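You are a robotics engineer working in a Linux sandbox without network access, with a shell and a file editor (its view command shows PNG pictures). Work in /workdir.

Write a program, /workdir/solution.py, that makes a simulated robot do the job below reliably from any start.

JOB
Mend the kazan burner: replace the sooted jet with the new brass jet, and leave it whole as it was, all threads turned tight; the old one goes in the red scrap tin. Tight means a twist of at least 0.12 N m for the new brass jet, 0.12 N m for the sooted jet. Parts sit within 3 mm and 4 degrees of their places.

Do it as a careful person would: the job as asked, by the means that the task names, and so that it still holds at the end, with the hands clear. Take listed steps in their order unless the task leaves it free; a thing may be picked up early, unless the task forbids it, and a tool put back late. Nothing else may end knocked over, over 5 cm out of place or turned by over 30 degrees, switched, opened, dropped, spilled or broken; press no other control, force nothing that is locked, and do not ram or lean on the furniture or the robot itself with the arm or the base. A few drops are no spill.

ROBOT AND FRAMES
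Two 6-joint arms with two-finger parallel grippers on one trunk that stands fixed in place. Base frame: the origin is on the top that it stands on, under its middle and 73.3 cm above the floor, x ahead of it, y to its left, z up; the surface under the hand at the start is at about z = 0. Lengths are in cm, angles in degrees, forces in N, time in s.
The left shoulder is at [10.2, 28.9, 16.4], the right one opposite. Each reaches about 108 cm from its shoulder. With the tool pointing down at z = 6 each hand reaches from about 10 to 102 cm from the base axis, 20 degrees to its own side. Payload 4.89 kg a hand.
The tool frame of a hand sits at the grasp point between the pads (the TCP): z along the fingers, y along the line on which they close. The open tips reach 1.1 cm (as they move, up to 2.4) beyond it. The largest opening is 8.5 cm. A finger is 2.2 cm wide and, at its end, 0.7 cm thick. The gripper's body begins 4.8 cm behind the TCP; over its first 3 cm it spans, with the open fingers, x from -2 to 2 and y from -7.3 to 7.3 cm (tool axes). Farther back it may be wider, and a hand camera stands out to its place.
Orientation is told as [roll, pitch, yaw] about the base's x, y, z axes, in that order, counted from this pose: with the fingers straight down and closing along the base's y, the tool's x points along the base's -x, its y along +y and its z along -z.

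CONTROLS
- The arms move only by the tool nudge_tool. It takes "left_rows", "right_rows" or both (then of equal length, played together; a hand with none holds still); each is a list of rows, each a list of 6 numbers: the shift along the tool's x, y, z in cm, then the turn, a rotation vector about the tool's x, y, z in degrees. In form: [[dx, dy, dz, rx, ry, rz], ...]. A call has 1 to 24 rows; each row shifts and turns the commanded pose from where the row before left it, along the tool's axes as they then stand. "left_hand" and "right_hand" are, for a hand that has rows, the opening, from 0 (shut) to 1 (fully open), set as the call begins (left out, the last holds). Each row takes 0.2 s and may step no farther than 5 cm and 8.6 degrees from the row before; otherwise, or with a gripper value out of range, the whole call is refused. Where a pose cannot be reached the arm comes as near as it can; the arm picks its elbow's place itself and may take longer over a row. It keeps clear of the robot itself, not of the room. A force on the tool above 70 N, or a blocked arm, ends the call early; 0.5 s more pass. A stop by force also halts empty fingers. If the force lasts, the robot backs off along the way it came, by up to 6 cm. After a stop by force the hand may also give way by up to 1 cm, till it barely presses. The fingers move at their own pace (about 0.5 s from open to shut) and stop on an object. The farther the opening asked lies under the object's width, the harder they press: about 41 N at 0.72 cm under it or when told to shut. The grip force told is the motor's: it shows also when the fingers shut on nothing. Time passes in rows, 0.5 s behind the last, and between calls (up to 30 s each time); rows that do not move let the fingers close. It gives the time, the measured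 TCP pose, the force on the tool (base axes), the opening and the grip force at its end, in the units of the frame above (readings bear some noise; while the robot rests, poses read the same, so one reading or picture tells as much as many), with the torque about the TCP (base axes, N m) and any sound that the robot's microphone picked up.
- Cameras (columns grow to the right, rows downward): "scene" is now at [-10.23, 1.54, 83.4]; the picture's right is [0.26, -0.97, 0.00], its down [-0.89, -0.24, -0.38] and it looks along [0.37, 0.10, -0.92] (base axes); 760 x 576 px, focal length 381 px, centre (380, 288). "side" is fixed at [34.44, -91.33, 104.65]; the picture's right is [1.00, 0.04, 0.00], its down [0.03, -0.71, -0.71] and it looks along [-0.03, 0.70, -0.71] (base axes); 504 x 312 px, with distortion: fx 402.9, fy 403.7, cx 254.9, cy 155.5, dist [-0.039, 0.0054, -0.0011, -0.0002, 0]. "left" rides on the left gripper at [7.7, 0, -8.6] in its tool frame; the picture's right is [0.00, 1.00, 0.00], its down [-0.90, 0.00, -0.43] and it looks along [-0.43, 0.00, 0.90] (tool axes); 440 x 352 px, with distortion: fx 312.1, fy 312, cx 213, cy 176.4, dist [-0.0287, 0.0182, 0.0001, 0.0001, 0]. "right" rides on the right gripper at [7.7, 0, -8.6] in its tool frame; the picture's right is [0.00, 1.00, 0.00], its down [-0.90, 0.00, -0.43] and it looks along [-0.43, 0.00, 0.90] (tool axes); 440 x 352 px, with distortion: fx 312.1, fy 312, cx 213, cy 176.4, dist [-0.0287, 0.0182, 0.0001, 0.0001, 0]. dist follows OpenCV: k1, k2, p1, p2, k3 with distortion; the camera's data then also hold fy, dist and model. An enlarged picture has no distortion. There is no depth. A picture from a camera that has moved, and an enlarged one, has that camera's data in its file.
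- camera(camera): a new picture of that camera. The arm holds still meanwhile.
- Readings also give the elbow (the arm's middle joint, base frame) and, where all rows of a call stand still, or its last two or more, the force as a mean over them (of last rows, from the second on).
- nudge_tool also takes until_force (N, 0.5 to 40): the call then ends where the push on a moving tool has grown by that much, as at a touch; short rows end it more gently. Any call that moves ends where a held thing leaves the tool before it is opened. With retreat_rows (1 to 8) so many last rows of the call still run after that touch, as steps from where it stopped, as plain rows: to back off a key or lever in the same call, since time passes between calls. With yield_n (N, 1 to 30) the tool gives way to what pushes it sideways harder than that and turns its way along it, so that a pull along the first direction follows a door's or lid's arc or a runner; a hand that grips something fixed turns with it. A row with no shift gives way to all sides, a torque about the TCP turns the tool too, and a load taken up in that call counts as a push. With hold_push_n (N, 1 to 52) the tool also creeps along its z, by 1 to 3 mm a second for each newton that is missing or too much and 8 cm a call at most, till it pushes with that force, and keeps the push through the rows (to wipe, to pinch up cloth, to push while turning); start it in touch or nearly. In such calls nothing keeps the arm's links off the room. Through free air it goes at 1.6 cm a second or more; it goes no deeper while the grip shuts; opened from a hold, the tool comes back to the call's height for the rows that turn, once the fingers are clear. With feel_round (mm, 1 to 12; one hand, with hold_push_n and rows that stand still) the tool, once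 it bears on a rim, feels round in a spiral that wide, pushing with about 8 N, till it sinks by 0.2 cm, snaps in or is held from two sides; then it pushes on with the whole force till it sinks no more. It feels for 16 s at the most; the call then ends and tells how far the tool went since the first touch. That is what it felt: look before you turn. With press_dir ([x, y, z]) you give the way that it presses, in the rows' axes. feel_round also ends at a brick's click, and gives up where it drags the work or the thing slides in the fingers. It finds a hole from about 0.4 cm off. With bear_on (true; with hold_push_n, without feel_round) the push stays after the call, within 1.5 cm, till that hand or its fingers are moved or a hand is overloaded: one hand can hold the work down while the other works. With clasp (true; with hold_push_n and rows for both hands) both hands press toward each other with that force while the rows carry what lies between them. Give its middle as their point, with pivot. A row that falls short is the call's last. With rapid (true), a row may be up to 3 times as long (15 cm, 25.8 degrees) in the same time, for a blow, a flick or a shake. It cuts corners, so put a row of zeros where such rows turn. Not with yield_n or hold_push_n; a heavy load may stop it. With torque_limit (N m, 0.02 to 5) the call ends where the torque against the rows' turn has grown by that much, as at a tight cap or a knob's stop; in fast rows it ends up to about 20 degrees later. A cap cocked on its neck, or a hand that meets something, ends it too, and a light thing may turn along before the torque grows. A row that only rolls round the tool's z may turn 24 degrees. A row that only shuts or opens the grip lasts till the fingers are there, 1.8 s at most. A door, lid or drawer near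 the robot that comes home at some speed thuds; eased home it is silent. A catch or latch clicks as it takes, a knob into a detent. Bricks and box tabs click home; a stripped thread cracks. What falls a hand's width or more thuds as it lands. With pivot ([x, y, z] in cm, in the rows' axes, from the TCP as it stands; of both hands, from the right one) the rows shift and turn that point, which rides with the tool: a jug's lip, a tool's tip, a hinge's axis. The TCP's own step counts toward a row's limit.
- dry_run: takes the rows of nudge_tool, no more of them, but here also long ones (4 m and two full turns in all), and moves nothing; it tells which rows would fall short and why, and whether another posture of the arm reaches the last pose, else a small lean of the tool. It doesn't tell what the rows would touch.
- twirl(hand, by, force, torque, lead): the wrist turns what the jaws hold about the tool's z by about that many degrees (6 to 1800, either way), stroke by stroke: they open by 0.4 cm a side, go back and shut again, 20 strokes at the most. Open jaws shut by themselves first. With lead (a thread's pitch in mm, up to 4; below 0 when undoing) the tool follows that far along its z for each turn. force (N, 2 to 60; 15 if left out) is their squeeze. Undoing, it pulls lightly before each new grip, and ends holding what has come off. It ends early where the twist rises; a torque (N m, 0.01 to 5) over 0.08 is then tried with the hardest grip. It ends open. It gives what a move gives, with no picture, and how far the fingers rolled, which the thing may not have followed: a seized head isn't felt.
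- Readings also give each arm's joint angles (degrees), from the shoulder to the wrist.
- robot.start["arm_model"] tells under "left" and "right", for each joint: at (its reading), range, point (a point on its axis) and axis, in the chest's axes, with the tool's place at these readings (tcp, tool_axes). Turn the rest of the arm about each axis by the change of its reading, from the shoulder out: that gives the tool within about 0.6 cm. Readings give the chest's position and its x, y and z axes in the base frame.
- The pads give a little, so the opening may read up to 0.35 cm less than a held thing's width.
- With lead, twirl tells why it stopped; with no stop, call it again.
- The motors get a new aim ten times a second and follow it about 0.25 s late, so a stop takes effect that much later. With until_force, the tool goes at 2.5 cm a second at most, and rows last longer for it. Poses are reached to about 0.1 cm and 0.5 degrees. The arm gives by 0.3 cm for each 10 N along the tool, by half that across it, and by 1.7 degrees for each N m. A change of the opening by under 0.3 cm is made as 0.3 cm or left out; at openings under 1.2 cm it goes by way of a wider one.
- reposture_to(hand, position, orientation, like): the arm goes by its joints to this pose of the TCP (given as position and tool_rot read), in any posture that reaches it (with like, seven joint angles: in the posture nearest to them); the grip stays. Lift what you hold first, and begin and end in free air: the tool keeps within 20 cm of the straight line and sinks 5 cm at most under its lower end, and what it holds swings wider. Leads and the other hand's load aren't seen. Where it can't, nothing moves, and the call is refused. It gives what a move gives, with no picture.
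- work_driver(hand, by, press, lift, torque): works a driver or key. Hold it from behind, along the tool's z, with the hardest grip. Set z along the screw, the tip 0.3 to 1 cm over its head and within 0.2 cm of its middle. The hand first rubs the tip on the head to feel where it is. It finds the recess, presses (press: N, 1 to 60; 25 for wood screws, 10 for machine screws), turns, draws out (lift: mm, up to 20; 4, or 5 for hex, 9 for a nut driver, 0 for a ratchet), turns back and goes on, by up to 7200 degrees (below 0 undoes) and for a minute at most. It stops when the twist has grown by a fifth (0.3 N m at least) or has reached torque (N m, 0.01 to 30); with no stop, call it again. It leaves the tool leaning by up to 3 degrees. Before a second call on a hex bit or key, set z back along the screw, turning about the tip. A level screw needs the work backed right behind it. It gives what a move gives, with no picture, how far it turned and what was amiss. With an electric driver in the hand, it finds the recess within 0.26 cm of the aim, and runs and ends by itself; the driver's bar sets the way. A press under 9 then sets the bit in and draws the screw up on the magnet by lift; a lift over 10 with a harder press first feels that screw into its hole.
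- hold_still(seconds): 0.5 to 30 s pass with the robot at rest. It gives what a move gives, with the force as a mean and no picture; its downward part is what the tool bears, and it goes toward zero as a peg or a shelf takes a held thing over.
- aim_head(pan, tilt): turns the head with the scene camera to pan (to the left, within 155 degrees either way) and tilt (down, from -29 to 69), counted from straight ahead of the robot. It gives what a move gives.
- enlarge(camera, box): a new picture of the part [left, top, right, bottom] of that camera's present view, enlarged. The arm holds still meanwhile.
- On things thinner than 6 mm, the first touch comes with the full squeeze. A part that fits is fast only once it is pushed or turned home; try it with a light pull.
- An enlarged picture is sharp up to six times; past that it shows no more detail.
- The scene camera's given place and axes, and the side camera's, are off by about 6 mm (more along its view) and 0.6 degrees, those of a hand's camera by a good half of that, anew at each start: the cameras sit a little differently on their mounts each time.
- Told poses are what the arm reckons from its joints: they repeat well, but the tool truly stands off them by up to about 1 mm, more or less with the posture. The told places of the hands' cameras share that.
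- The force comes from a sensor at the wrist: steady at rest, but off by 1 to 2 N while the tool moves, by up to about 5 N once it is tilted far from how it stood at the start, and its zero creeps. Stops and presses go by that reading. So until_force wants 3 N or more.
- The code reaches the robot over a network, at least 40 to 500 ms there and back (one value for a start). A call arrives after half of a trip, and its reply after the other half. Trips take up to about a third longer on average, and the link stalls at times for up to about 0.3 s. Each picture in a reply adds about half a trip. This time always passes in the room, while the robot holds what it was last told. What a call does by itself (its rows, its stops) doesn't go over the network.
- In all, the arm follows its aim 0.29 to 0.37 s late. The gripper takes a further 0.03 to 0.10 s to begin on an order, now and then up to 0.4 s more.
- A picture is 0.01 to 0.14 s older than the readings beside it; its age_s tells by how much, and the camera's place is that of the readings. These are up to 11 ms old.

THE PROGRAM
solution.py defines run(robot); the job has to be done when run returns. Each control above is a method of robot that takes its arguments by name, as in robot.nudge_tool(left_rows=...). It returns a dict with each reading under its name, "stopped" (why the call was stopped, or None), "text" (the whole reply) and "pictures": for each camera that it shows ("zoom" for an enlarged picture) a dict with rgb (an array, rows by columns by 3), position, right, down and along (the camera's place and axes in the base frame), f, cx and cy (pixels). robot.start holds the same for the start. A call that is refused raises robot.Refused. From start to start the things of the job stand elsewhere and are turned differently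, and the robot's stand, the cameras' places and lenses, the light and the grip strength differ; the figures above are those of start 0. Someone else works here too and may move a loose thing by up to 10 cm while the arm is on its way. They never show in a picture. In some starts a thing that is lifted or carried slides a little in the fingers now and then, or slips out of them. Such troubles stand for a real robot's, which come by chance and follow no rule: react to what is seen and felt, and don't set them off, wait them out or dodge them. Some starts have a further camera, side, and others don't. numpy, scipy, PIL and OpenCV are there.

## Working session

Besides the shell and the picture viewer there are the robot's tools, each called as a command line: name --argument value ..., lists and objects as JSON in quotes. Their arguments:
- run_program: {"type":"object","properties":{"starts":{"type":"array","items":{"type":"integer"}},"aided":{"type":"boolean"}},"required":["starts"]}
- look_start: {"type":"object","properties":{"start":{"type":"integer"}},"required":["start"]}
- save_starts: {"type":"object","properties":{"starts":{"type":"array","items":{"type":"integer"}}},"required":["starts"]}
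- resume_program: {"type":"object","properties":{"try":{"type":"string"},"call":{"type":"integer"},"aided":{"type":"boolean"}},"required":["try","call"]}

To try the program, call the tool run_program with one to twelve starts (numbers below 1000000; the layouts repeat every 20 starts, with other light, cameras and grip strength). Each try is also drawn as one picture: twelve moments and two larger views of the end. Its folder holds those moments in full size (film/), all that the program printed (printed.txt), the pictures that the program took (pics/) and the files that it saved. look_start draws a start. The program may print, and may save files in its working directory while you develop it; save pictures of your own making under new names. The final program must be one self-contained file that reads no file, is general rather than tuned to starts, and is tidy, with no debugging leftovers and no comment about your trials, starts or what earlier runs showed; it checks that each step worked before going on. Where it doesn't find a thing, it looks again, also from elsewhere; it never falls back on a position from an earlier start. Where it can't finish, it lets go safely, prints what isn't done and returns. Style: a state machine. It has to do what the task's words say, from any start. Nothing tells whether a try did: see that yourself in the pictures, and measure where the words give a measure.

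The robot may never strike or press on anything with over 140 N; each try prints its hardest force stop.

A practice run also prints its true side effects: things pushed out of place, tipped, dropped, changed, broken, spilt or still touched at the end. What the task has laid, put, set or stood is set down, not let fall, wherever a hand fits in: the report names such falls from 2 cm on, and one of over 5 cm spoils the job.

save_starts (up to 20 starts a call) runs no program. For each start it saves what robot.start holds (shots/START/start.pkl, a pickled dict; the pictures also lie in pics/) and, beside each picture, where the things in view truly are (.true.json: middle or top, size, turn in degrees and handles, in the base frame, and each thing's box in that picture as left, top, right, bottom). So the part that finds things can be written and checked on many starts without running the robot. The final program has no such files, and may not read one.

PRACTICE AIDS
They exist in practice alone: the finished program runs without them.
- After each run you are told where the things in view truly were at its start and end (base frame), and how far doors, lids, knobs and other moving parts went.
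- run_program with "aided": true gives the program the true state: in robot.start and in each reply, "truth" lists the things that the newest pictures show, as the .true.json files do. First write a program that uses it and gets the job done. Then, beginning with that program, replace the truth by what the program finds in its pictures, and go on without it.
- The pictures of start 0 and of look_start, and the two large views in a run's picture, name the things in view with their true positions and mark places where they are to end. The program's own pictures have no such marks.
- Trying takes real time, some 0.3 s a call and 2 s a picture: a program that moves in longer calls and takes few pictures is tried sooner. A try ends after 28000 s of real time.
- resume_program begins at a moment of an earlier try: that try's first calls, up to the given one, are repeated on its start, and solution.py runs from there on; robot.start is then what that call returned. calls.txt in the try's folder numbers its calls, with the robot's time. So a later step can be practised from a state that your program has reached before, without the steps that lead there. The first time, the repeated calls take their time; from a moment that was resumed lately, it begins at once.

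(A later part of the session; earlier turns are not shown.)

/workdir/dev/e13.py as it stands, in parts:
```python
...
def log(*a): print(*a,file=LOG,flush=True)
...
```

```bash
cd /workdir; python3 - <<'E'
import glob,re,numpy as np
for d in sorted(glob.glob('runs/017_*')):
    print('==',d)
    L=open(d+'/log.txt').read().split('\n'); name=None; prev=None
    for l in L:
        if not l.startswith(' '): name=l; prev=None
        if l=='done': print(l)
        m=re.match(r'\s+(grip|lift|carry|over|down \S+) \[(.*?)\] (\S+) (\S+)',l)
        if m:
            v=np.array([float(a) for a in m[2].split()]+[float(m[3])/15,float(m[4])/10])
            if prev is not None and np.abs(v-prev).max()>.19 or 'left the' in l: print(name,'|',l[:100],'| was',prev[:3])
            prev=v
        elif 'set' in l:
            m=re.search(r'array\(\[(.*?)\]\), \[(.*?)\], (\S+), (\d+)',l)
            if not m or max(abs(float(a)) for a in m[1].split(','))>.15 or int(m[4])>0 or abs(float(m[3])+90)>2.5: print(name,'|',l)
        elif l.startswith(' '): print(name,'|',l)
E
```

```text
== runs/017_start0
cap [37.  15.  11.1] -> [36. 56.  0.] |    set (array([0. , 0.2]), [0.0, 1.3], -90.0, 0)
cap [36.  56.2  0. ] -> [37.  15.  11.1] |    set (array([0. , 0.3]), [11.1, 12.4], -90.0, 0)
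done
== runs/017_start1
cap [37.  15.  11.1] -> [36. 56.  0.] |    carry [-0.  -3.4 -1.2] -90.0 0 w 3.87 Fz -4.1  | was [-0.  -3.4 -1.4]
cap [37.  15.  11.1] -> [36. 56.  0.] |    down 0.30 [ 0.1 -3.4 -1.6] -87.0 0 w 3.87 Fz -2.8 stopped in row 13 (left hand): the force on the | was [ 0.  -3.4 -1.3]
cap [37.  15.  11.1] -> [36. 56.  0.] |    set (array([0. , 0.2]), [0.0, 1.3], -87.0, 0)
head [52.  34.9  0. ] -> [37. 15.  3.] |    lift [  1.6   3.6 -13.5] -83.0 43 w 0.0 Fz 0.6 stopped in row 8 (left hand): the held thing left  | was [ 0.  -3.7 -4.3]
== runs/017_start10
cap [32.  10.  11.1] -> [36. 56.  0.] |    set (array([0. , 0.2]), [0.0, 1.3], -90.0, 0)
cap [36.  56.2  0. ] -> [32.  10.  11.1] |    set (array([0.1, 0.2]), [11.1, 12.4], -90.0, 0)
done
== runs/017_start13
cap [37.  15.  11.1] -> [36. 56.  0.] |    set (array([0. , 0.2]), [0.0, 1.3], -90.0, 0)
flame ring [36. 40.  0.] -> [37. 15. 10.] |    down -0.05 [ 0.  -4.6 -2.3] -91.0 0 w 0.85 Fz -2.0 stopped in row 13 (left hand): the force on th | was [ 0.  -4.5 -2.5]
cap [36.  56.2  0. ] -> [37.  15.  11.1] |    descent stopped [-0.03 -0.01  0.07]
cap [36.  56.2  0. ] -> [37.  15.  11.1] |    set (array([0. , 0.2]), [11.1, 12.4], -91.0, 0)
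done
== runs/017_start14
support [32.  10.  11.8] -> [55. 54.  0.] |    carry [ 0.  -6.3 -1.4] -90.0 1 w 5.4 Fz -5.8  | was [ 0.1 -6.4 -1. ]
support [32.  10.  11.8] -> [55. 54.  0.] |    set (array([0. , 0.2]), [0.0, 3.4], -90.0, 0)
cap [32.  10.  11.1] -> [36. 56.  0.] |    set (array([0. , 0.3]), [0.0, 1.3], -90.0, 0)
head [52.  35.1  0. ] -> [32. 10.  3.] |    carry [  4.3  -1.4 -18.3] -66.0 62 w 0.0 Fz 0.5 stopped in row 6 (left hand): the held thing left | was [-0.  -3.6 -4.4]
head [52.  35.1  0. ] -> [32. 10.  3.] |    at [43.6  28.38 22.48] {'name': 'burner head', 'centre': [48.4, 26.5, 4.0], 'size': [11.2, 11.2, 7.8], 'yaw': -54.0, 'tilt': 66, 'foot_top_z': [-3.9, 11.9]}
== runs/017_start2
cap [37.  15.  11.1] -> [36. 56.  0.] |    set (array([0. , 0.3]), [0.0, 1.3], -90.0, 0)
cap [36.  56.3  0. ] -> [37.  15.  11.1] |    descent stopped [ 0.02 -0.01  0.09]
cap [36.  56.3  0. ] -> [37.  15.  11.1] |    set (array([0. , 0.2]), [11.1, 12.4], -90.0, 0)
support [55.1 54.   0. ] -> [37.  15.  11.8] |    carry [  1.5  -0.9 -17.4] -90.0 0 w 0.0 Fz 0.6 stopped in row 10 (left hand): the held thing left | was [-0.1 -6.3 -0.9]
support [55.1 54.   0. ] -> [37.  15.  11.8] |    at [45.81 40.64 19.1 ] {'name': 'kazan support ring', 'centre': [47.3, 39.7, 1.7], 'size': [18.4, 18.4, 3.4], 'yaw': -90.0, 'tilt': 0, 'foot_top_z': [0.0, 3.4]}
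== runs/017_start4
support [37.   5.  11.8] -> [55. 54.  0.] |    set (array([0. , 0.2]), [0.0, 3.4], -90.0, 0)
cap [37.   5.  11.1] -> [36. 56.  0.] |    set (array([0. , 0.3]), [0.0, 1.3], -90.0, 0)
flame ring [37.  5. 10.] -> [36. 40.  0.] |    carry [-0.1 -4.5 -2.5] -89.0 0 w 0.84 Fz -2.5  | was [ 0.1 -4.5 -2.4]
cap [36.  56.3  0. ] -> [37.   5.  11.1] |    descent stopped [-0.1  -0.01  0.1 ]
cap [36.  56.3  0. ] -> [37.   5.  11.1] |    set (array([0. , 0.2]), [11.1, 12.4], -91.0, 0)
done
== runs/017_start6
cap [32.  10.  11.1] -> [36. 56.  0.] |    set (array([0. , 0.3]), [0.0, 1.3], -90.0, 0)
head [32. 10.  3.] -> [52. 35.  0.] |    carry [ -0.2  10.7 -16.4] 57.0 164 w 0.0 Fz 0.0 stopped in row 13 (left hand): the held thing lef | was [-0.1 -3.6 -4.3]
head [32. 10.  3.] -> [52. 35.  0.] |    at [51.95 38.72 22.31] {'name': 'burner head', 'centre': [52.4, 49.2, 5.6], 'size': [11.2, 11.2, 7.8], 'yaw': 66.0, 'tilt': 168, 'foot_top_z': [0.2, 11.1]}
== runs/017_start7
cap [32.  10.  11.1] -> [36. 56.  0.] |    lift [-0.1 -3.6 -5.6] -88.0 0 w 0.0 Fz 0.2 stopped in row 3 (left hand): the held thing left the  | was [-0.1 -3.3 -1.4]
== runs/017_start8
support [37.  15.  11.8] -> [55. 54.  0.] |    carry [  4.7  -5.3 -16.7] -97.0 3 w 0.0 Fz -0.4 stopped in row 6 (left hand): the held thing left | was [ 0.  -6.4 -1. ]
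support [37.  15.  11.8] -> [55. 54.  0.] |    at [42.1  32.31 18.93] {'name': 'kazan support ring', 'centre': [46.8, 27.0, 2.1], 'size': [18.4, 18.4, 3.4], 'yaw': -97.0, 'tilt': 3, 'foot_top_z': [-0.2, 4.5]}
```

```bash
cd /workdir; ls; ls dev; ls runs | tail -30; cat dev/lib0.py; cat mk.sh; cat dev/pr.sh; cat dev/mont.py
```

```text
dev
mk.sh
pics
runs
shots
solution.py
start0
tmp
e1.py
e10.py
e11.py
e12.py
e13.py
e2.py
e3.py
e4.py
e5.py
e6.py
e7.py
e8.py
e9.py
lib0.py
mont.py
pr.sh
007_start2
007_start21
007_start5
008_start1
008_start2
008_start21
008_start22
009_start1
010_start1
011_start1
012_start1
013_start1
014_start1
015_start11
015_start12
015_start16
015_start3
015_start5
015_start9
016_start1
017_start0
017_start1
017_start10
017_start13
017_start14
017_start2
017_start4
017_start6
017_start7
017_start8
import numpy as np, json, pickle, time, math
from PIL import Image
from scipy.spatial.transform import Rotation as Rot
R0=np.diag([-1.,1,-1])
def rpy(r,p,y): return Rot.from_euler('xyz',[r,p,y],degrees=True).as_matrix()@R0
def Rz(a): return Rot.from_euler('z',a,degrees=True).as_matrix()
def ori(yaw,pitch=0): return rpy(0,pitch,yaw)
class X:
    def __init__(s,robot,side='left'):
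        s.r=robot; s.side=side; s.last=robot.start; s.n=0
    def pose(s,side=None):
        side=side or s.side
        return np.array(s.last[side+'_position'],float), rpy(*s.last[side+'_tool_rot'])
    def rows(s,p0,Ra,p1,Rb,step,rstep):
        rv=Rot.from_matrix(Ra.T@Rb).as_rotvec()
        n=max(1,int(math.ceil(max(np.linalg.norm(p1-p0)/step,np.degrees(np.linalg.norm(rv))/rstep))))
        out=[];R=Ra
        for i in range(n):
            out.append([*map(float,R.T@(p1-p0)/n),*map(float,np.degrees(rv)/n)])
            R=R@Rot.from_rotvec(rv/n).as_matrix()
        return out
    def nudge(s,rows,side=None,grip=None,**kw):
        side=side or s.side
        for i in range(0,len(rows),24):
            a={side+'_rows':rows[i:i+24]}
            if grip is not None: a[side+'_hand']=min(1,max(0,grip/8.5))
            s.last=s.r.nudge_tool(**a,**kw)
            if s.last['stopped']: break
        return s.last
    def go(s,p=None,R=None,step=4.5,rstep=8,side=None,grip=None,**kw):
        p0,Ra=s.pose(side)
        p=p0 if p is None else np.array(p,float); R=Ra if R is None else R
        return s.nudge(s.rows(p0,Ra,p,R,step,rstep),side,grip,**kw)
    def grip(s,w,n=3,side=None): return s.nudge([[0]*6]*n,side,w)
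    def show(s,tag='',side=None):
        side=side or s.side; L=s.last
        print(tag,'t',L['time_s'],L[side+'_position'],L[side+'_tool_rot'],'F',L[side+'_ft_force'],'T',L[side+'_torque'],'w',L[side+'_grip_width'],L[side+'_finger_force'],'stop:',(L['stopped'] or '')[:70],[ (k,v) for k,v in L.items() if 'sound' in k])
    def truth(s,name):
        for t in s.last.get('truth',[]):
            if t['name']==name: return t
    def save(s,pic,name):
        Image.fromarray(pic['rgb']).save(name+'.png')
        pickle.dump(dict(pic,tcp=s.pose()),open(name+'.pkl','wb'))
    def snap(s,name,cam=None):
        cam=cam or s.side
        r=s.r.camera(camera=cam); s.save(r['pictures'][cam],name); s.lp=r['pictures'][cam]; return r
    def zoom(s,name,P,rad,cam=None,pic=None):
        cam=cam or s.side
        if pic is None:
            if cam in('left','right'):
                p,R=s.pose(cam); b=dict(f=312.1,cx=213,cy=176.4)
                pic=dict(position=p+R@[7.7,0,-8.6],right=R@[0,1,0],down=R@[-.9025,0,-.4307],along=R@[-.4307,0,.9025],f=b['f'],cx=b['cx'],cy=b['cy'])
            else: pic=s.r.start['pictures'][cam]
        H,W=(352,440) if cam in ('left','right') else (576,760)
        d=np.array(P)-pic['position']; z=d@pic['along']
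        u=pic['cx']+pic['f']*d@pic['right']/z; v=pic['cy']+pic['f']*d@pic['down']/z; h=pic['f']*rad/z
        r=s.r.enlarge(camera=cam,box=[max(0,int(u-h)),max(0,int(v-h)),min(W,int(u+h)),min(H,int(v+h))])
        s.save(r['pictures']['zoom'],name); return r
    def aim(s,P,dist,yaw,tilt=0):
        """camera looks at P from dist, tilt from vertical"""
        R=ori(yaw,25.5-tilt)
        al=R@[-.4307,0,.9025]
        c=np.array(P)-al*dist
        return c-R@[7.7,0,-8.6],R
def tr(x,*names,cam='right'):
    r=x.r.camera(camera=cam)
    for t in r['truth']:
        if any(n in t['name'] for n in names): print('   ',t['name'],t.get('centre'),t['yaw'],t.get('tilt'),t.get('foot_top_z'))
    return r
#!/bin/bash
cat dev/lib0.py dev/$1.py > solution.py
#!/bin/bash
# print the logs of the last call
n=$(ls /workdir/runs | tail -1 | cut -d_ -f1)
for d in /workdir/runs/${1:-$n}_*; do echo "== $d"; cut -c1-${2:-170} $d/printed.txt; done
import sys,glob,cv2,numpy as np,os
# usage: mont.py rundir|- cols gamma names...
d=sys.argv[1]
if d=='-': d=sorted(glob.glob('/workdir/runs/*'))[-1]
elif not os.path.isdir(d): d=glob.glob('/workdir/runs/'+d+'*')[0]
cols=int(sys.argv[2]); g=float(sys.argv[3])
ims=[]
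for n in sys.argv[4:]:
    for f in sorted(glob.glob(f'{d}/{n}.png')):
        im=cv2.imread(f); im=(255*(im/255.)**g).astype(np.uint8)
        cv2.putText(im,os.path.basename(f)[:-4],(4,14),0,0.5,(0,255,255),1); ims.append(im)
H=max(i.shape[0] for i in ims);W=max(i.shape[1] for i in ims)
ims=[cv2.resize(i,(W,H)) for i in ims]
while len(ims)%cols: ims.append(np.zeros_like(ims[0]))
o=np.vstack([np.hstack(ims[r:r+cols]) for r in range(0,len(ims),cols)])
mw=int(os.environ.get('MW',1600))
if o.shape[1]>mw: o=cv2.resize(o,None,fx=mw/o.shape[1],fy=mw/o.shape[1],interpolation=cv2.INTER_AREA)
cv2.imwrite('/workdir/tmp/a.png',o)
```

```bash
cd /workdir; cat dev/e13.py; ls shots/0 shots/0/pics; cat shots/0/pics/000_scene.true.json | head -150
```

```text
LOG=open('log.txt','w')
def log(*a): print(*a,file=LOG,flush=True)
def T(x,name):
    r=x.r.camera(camera='left')
    for t in r['truth']:
        if name in t['name']: return t
    r=x.r.camera(camera='scene')
    for t in r['truth']:
        if name in t['name']: return t
def rel(x,name,tag):
    t=T(x,name); p,R=x.pose()
    if t is None: log('  ',tag,'unseen'); return
    log('  ',tag,np.round(np.array(t['centre'])-p,1),t['yaw'],t['tilt'],'w',x.last['left_grip_width'],'Fz',x.last['left_ft_force'][2],(x.last['stopped'] or '')[:60])
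    return t
PARTS=[('support',6.45,2.6,6.6,11.8,19),('cap',3.55,2.0,5.2,11.1,17.5),('flame ring',4.6,3.3,2.4,10.0,18.5),('head',3.7,8.2,5.2,3.0,18)]
def move(x,part,a,b,up):
    name,r,h,wo,_,lift=part
    log(name,np.round(a,1),'->',np.round(b,1))
    G=np.array(a)+[0,r,h]; D=np.array(b)+[0,r,h]
    if name=='head': lift=22.5
    x.go([G[0],G[1],22],ori(0),grip=wo); x.go(G+[0,0,3]); x.go(G+[0,0,3])
    x.go(G,step=.6,until_force=5)
    if x.last['stopped']: log('   descent stopped',x.pose()[0]-G)
    x.grip(0,4); rel(x,name,'grip')
    x.go([G[0],G[1],lift],step=1.5); rel(x,name,'lift')
    if x.last['stopped']: return False
    x.go([D[0],D[1],lift],step=2.5); rel(x,name,'carry')
    if x.last['stopped']: log('   at',x.pose()[0],T(x,name)); return False
    x.go(D+[0,0,3],step=2);
    if x.last['stopped']: log('   at',x.pose()[0],T(x,name)); return False
    x.go(D+[0,0,3]); rel(x,name,'over')
    x.go(D+[0,0,-1],step=.3,until_force=9); rel(x,name,'down %.2f'%(x.pose()[0][2]-D[2]))
    x.grip(wo); x.go([D[0],D[1],22]); t=T(x,name); log('   set',t and (np.round(np.array(t['centre'])[:2]-b[:2],1),t['foot_top_z'],t['yaw'],t['tilt']))
    return True
def run(robot):
    x=X(robot)
    B=np.array(x.truth('burner head')['centre']); B[2]=0
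    x.go(x.pose('right')[0]*[1,1,0]+[0,0,44],side='right'); x.go([38,-48,44],ori(0),side='right')
    x.go(x.pose()[0]*[1,1,0]+[0,0,36]); x.go(B+[0,0,36],ori(0))
    spots=[np.array(s+(0.,)) for s in [(55,54),(36,56),(36,40),(52,35)]]
    for P,s in zip(PARTS,spots):
        if not move(x,P,B+[0,0,P[4]],s,0): return
    for P,s in list(zip(PARTS,spots))[::-1]:
        x.go(s+[4,0,25]); t=T(x,P[0]); a=np.array(t['centre']); a[2]=0
        if not move(x,P,a,B+[0,0,P[4]],1): return
    log('done')
shots/0:
pics
start.pkl

shots/0/pics:
000_left.json
000_left.png
000_left.true.json
000_right.json
000_right.png
000_right.true.json
000_scene.json
000_scene.png
000_scene.true.json
000_side.json
000_side.png
000_side.true.json
{"time_s": 0.0, "things": [{"name": "burner head", "centre": [37.0, 15.0, 6.9], "size": [11.2, 11.2, 7.8], "yaw": -90.0, "tilt": 0, "foot_top_z": [3.0, 10.8], "box": [351, 202, 401, 238]}, {"name": "brass flame ring", "centre": [37.0, 15.0, 10.9], "size": [10.0, 10.0, 1.8], "yaw": -90.0, "tilt": 0, "foot_top_z": [10.0, 11.8], "box": [355, 220, 397, 232]}, {"name": "flame cap", "centre": [37.0, 15.0, 11.8], "size": [10.6, 10.6, 1.3], "yaw": -90.0, "tilt": 0, "foot_top_z": [11.1, 12.4], "box": [352, 188, 400, 230]}, {"name": "kazan support ring", "centre": [37.0, 15.0, 13.5], "size": [18.4, 18.4, 3.4], "yaw": -90.0, "tilt": 0, "foot_top_z": [11.8, 15.2], "box": [334, 167, 418, 245]}, {"name": "new brass jet", "centre": [20.9, -0.3, 1.2], "size": [2.4, 2.4, 3.0], "yaw": 26.0, "tilt": 90, "foot_top_z": [0.0, 2.4], "box": [418, 301, 431, 316]}, {"name": "gorelka scrap", "top": [28.2, -11.5, 0.4], "size": [10.4, 8.4], "yaw": 38.0}, {"name": "leaflet", "centre": [52.6, -19.4, 13.3], "size": [42.0, 19.3, 26.5], "yaw": -106.0, "tilt": 0, "foot_top_z": [0.0, 26.5],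 "box": [432, 79, 689, 280]}, {"name": "red scrap tin", "centre": [28.2, -11.5, 1.3], "size": [11.0, 9.0, 2.5], "yaw": 38.0, "tilt": 0, "foot_top_z": [0.0, 2.5], "box": [451, 263, 507, 318]}]}
```

View /workdir/start0/pics/000_scene.png

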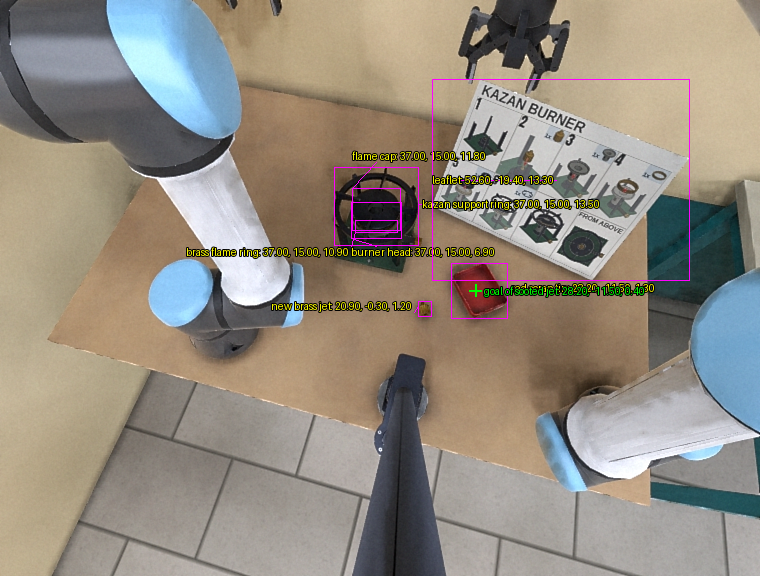

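```bash
cd /workdir; ls runs/015_start3 runs/016_start1; python3 dev/mont.py 015_start3 4 1.0 'sv*' 'cal*'
```

```text
runs/015_start3:
cal0.pkl
cal0.png
cal1.pkl
cal1.png
cal2.pkl
cal2.png
cal3.pkl
cal3.png
calls.txt
film
film.png
pics
printed.txt
solution.py
sv0.pkl
sv0.png
sv1.pkl
sv1.png
sv2.pkl
sv2.png
truth.pkl

runs/016_start1:
base0.pkl
base0.png
base1.pkl
base1.png
base2.pkl
base2.png
calls.txt
cap0.pkl
cap0.png
cap1.pkl
cap1.png
cap2.pkl
cap2.png
film
film.png
flame0.pkl
flame0.png
flame1.pkl
flame1.png
flame2.pkl
flame2.png
head0.pkl
head0.png
head1.pkl
head1.png
head2.pkl
head2.png
jet0.pkl
jet0.png
jet1.pkl
jet1.png
jet2.pkl
jet2.png
pics
printed.txt
ring0.pkl
ring0.png
ring1.pkl
ring1.png
ring2.pkl
ring2.png
solution.py
soot0.pkl
soot0.png
soot1.pkl
soot1.png
soot2.pkl
soot2.png
tin0.pkl
tin0.png
tin1.pkl
tin1.png
tin2.pkl
tin2.png
```

View /workdir/tmp/a.png

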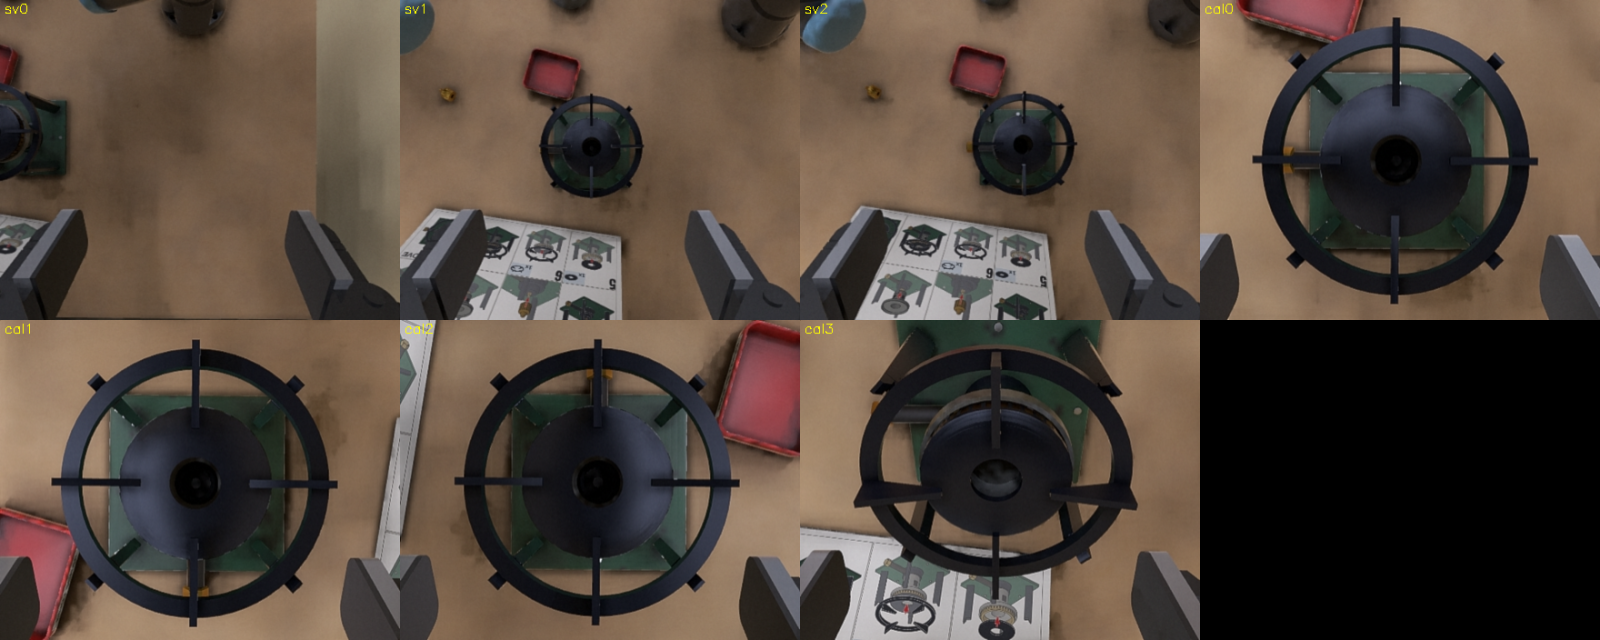

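```bash
cd /workdir; python3 dev/mont.py 016_start1 6 0.8 'head*' 'flame*' 'cap*' 'ring*' 'tin*' 'base*' 'soot*' 'jet*'; cat dev/e12.py
```

```text
def run(robot):
    x=X(robot)
    things=dict(head=([52,32,6],7),flame=([36,41.9,1],6),cap=([36,56.2,1],6),ring=([55,52,1.5],10.5),tin=([29,-15,1],7),base=([37,15,6],11),soot=([37,15,5],3.5),jet=([25,0,1.2],2.2))
    for n,(P,rad) in things.items():
        for k,(yaw,tilt) in enumerate([(0,0),(-90,0),(0 if n in('head','ring','flame','cap') else -60,45)]):
            p,R=x.aim(P,30 if n not in('soot','jet') else 26,yaw,tilt)
            if p[2]<19: p,R=x.aim(P,38,yaw,tilt)
            x.go(p,R,grip=8.5); x.go(p,R); x.zoom(f'{n}{k}',P,rad)
        x.go(x.pose()[0]*[1,1,0]+[0,0,28])
```

View /workdir/tmp/a.png

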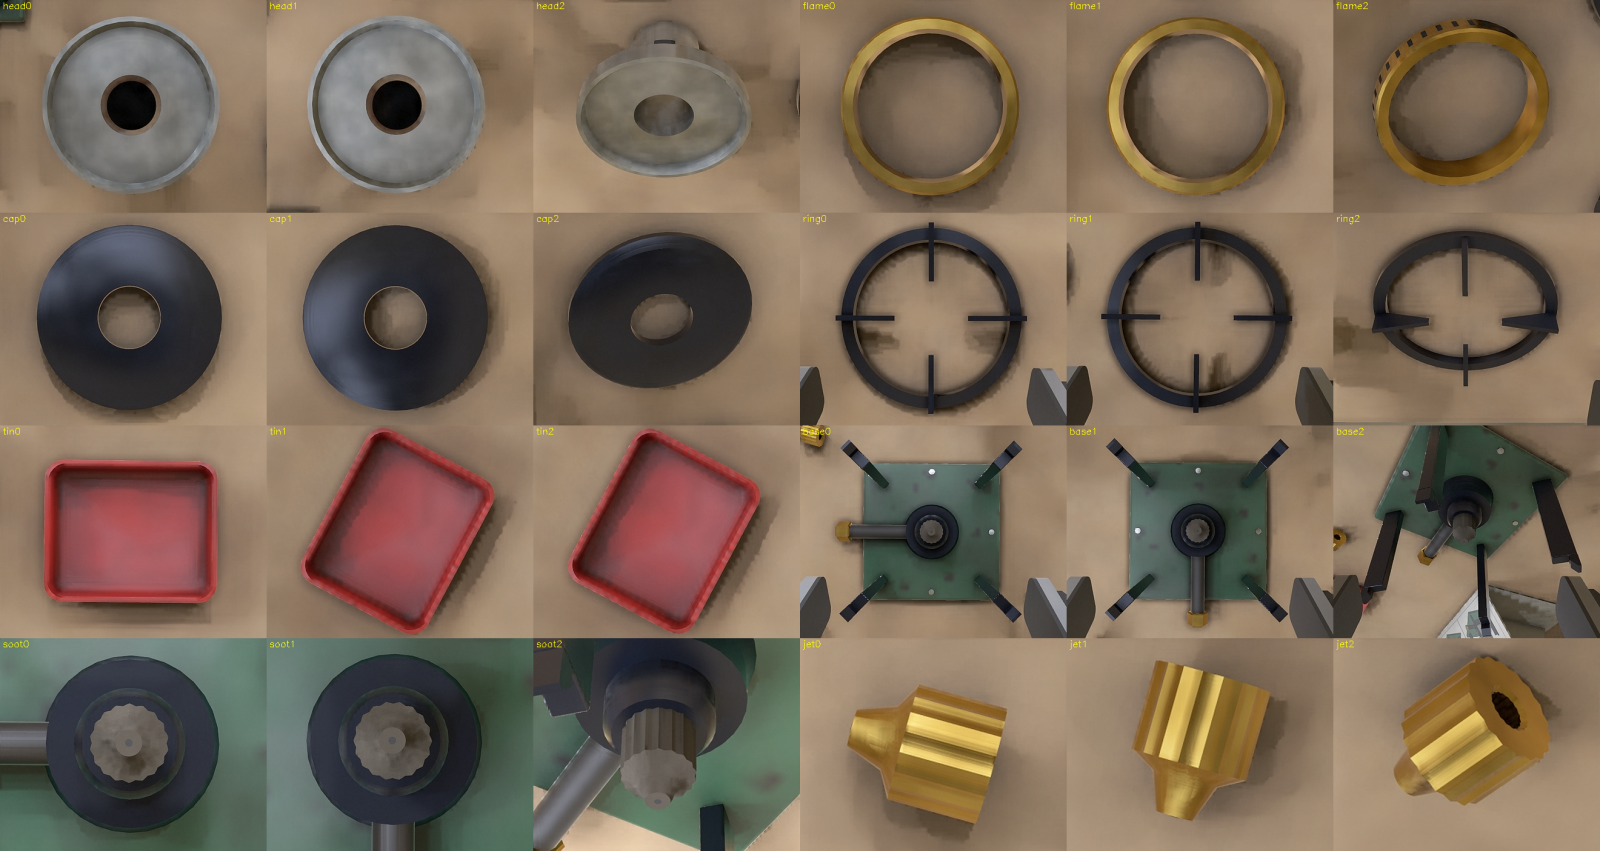

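```bash
cd /workdir; python3 - <<'E'
import cv2,numpy as np,pickle
ims=[]
for i in range(20):
    im=cv2.resize(cv2.imread(f'shots/{i}/pics/000_scene.png'),(380,288),interpolation=cv2.INTER_AREA)
    cv2.putText(im,str(i),(4,16),0,0.6,(0,255,255),2); ims.append(im)
cv2.imwrite('tmp/a.png',np.vstack([np.hstack(ims[r:r+5]) for r in range(0,20,5)]))
s=pickle.load(open('shots/0/start.pkl','rb'))
for k in ('left','right'):
    m=s['arm_model'][k]
    print(k,{a:b for a,b in m.items() if a!='joints'} if isinstance(m,dict) else m)
    if isinstance(m,dict) and 'joints' in m:
        for j in m['joints']: print(j)
print([k for k in s])
E
```

```text
left {'at': [-17.92, 7.24, 0.0, 81.65, 88.84, 89.99, -17.93], 'range': [[-170.0, 170.0], [-95.0, 112.0], [0.0, 0.0], [2.0, 164.0], [-66.0, 273.0], [-170.0, 170.0], [-175.0, 175.0]], 'point': [[6.0, 42.0, 0.0], [10.25, 28.87, 0.0], [10.25, 28.87, 0.0], [11.31, 42.98, 42.16], [48.61, 55.04, 42.92], [52.51, 42.95, 42.92], [62.02, 46.03, 32.91]], 'axis': [[0.0, 0.0, -1.0], [-0.3076, 0.9515, 0.0], [0.0, 0.0, 0.0], [-0.3076, 0.9515, 0.0], [0.3076, -0.9515, 0.0], [0.9515, 0.3076, -0.0009], [0.0008, 0.0005, 1.0]], 'slides': [False, False, False, False, False, False, False], 'tcp': [62.01, 46.02, 18.71], 'tool_axes': [[-1.0, 0.0002, 0.0008], [0.0002, 1.0, -0.0005], [-0.0008, -0.0005, -1.0]]}
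right {'at': [29.41, 8.36, 0.0, 73.99, 82.47, 90.0, 29.41], 'range': [[-170.0, 170.0], [-95.0, 112.0], [0.0, 0.0], [2.0, 164.0], [-66.0, 273.0], [-170.0, 170.0], [-175.0, 175.0]], 'point': [[6.0, -42.0, 0.0], [-0.78, -29.98, 0.0], [-0.78, -29.98, 0.0], [11.04, -38.36, 42.05], [44.88, -19.28, 47.27], [38.65, -8.22, 47.27], [47.38, -3.3, 37.3]], 'axis': [[0.0, 0.0, 1.0], [-0.491, 0.8712, 0.0], [0.0, 0.0, 0.0], [-0.491, 0.8712, 0.0], [0.491, -0.8712, 0.0], [-0.8711, -0.491, -0.0021], [0.0018, 0.0011, -1.0]], 'slides': [False, False, False, False, False, False, False], 'tcp': [47.4, -3.28, 23.09], 'tool_axes': [[-1.0, 0.0001, -0.0018], [0.0001, 1.0, 0.0011], [0.0018, 0.0011, -1.0]]}
['stopped', 'text', 'time_s', 'left_position', 'left_tool_rot', 'left_ft_force', 'left_torque', 'left_grip_width', 'left_finger_force', 'left_joint angles', 'left_elbow', 'right_position', 'right_tool_rot', 'right_ft_force', 'right_torque', 'right_grip_width', 'right_finger_force', 'right_joint angles', 'right_elbow', 'chest position', 'chest axes', 'head pan, tilt', 'pictures', 'arm_model']
```

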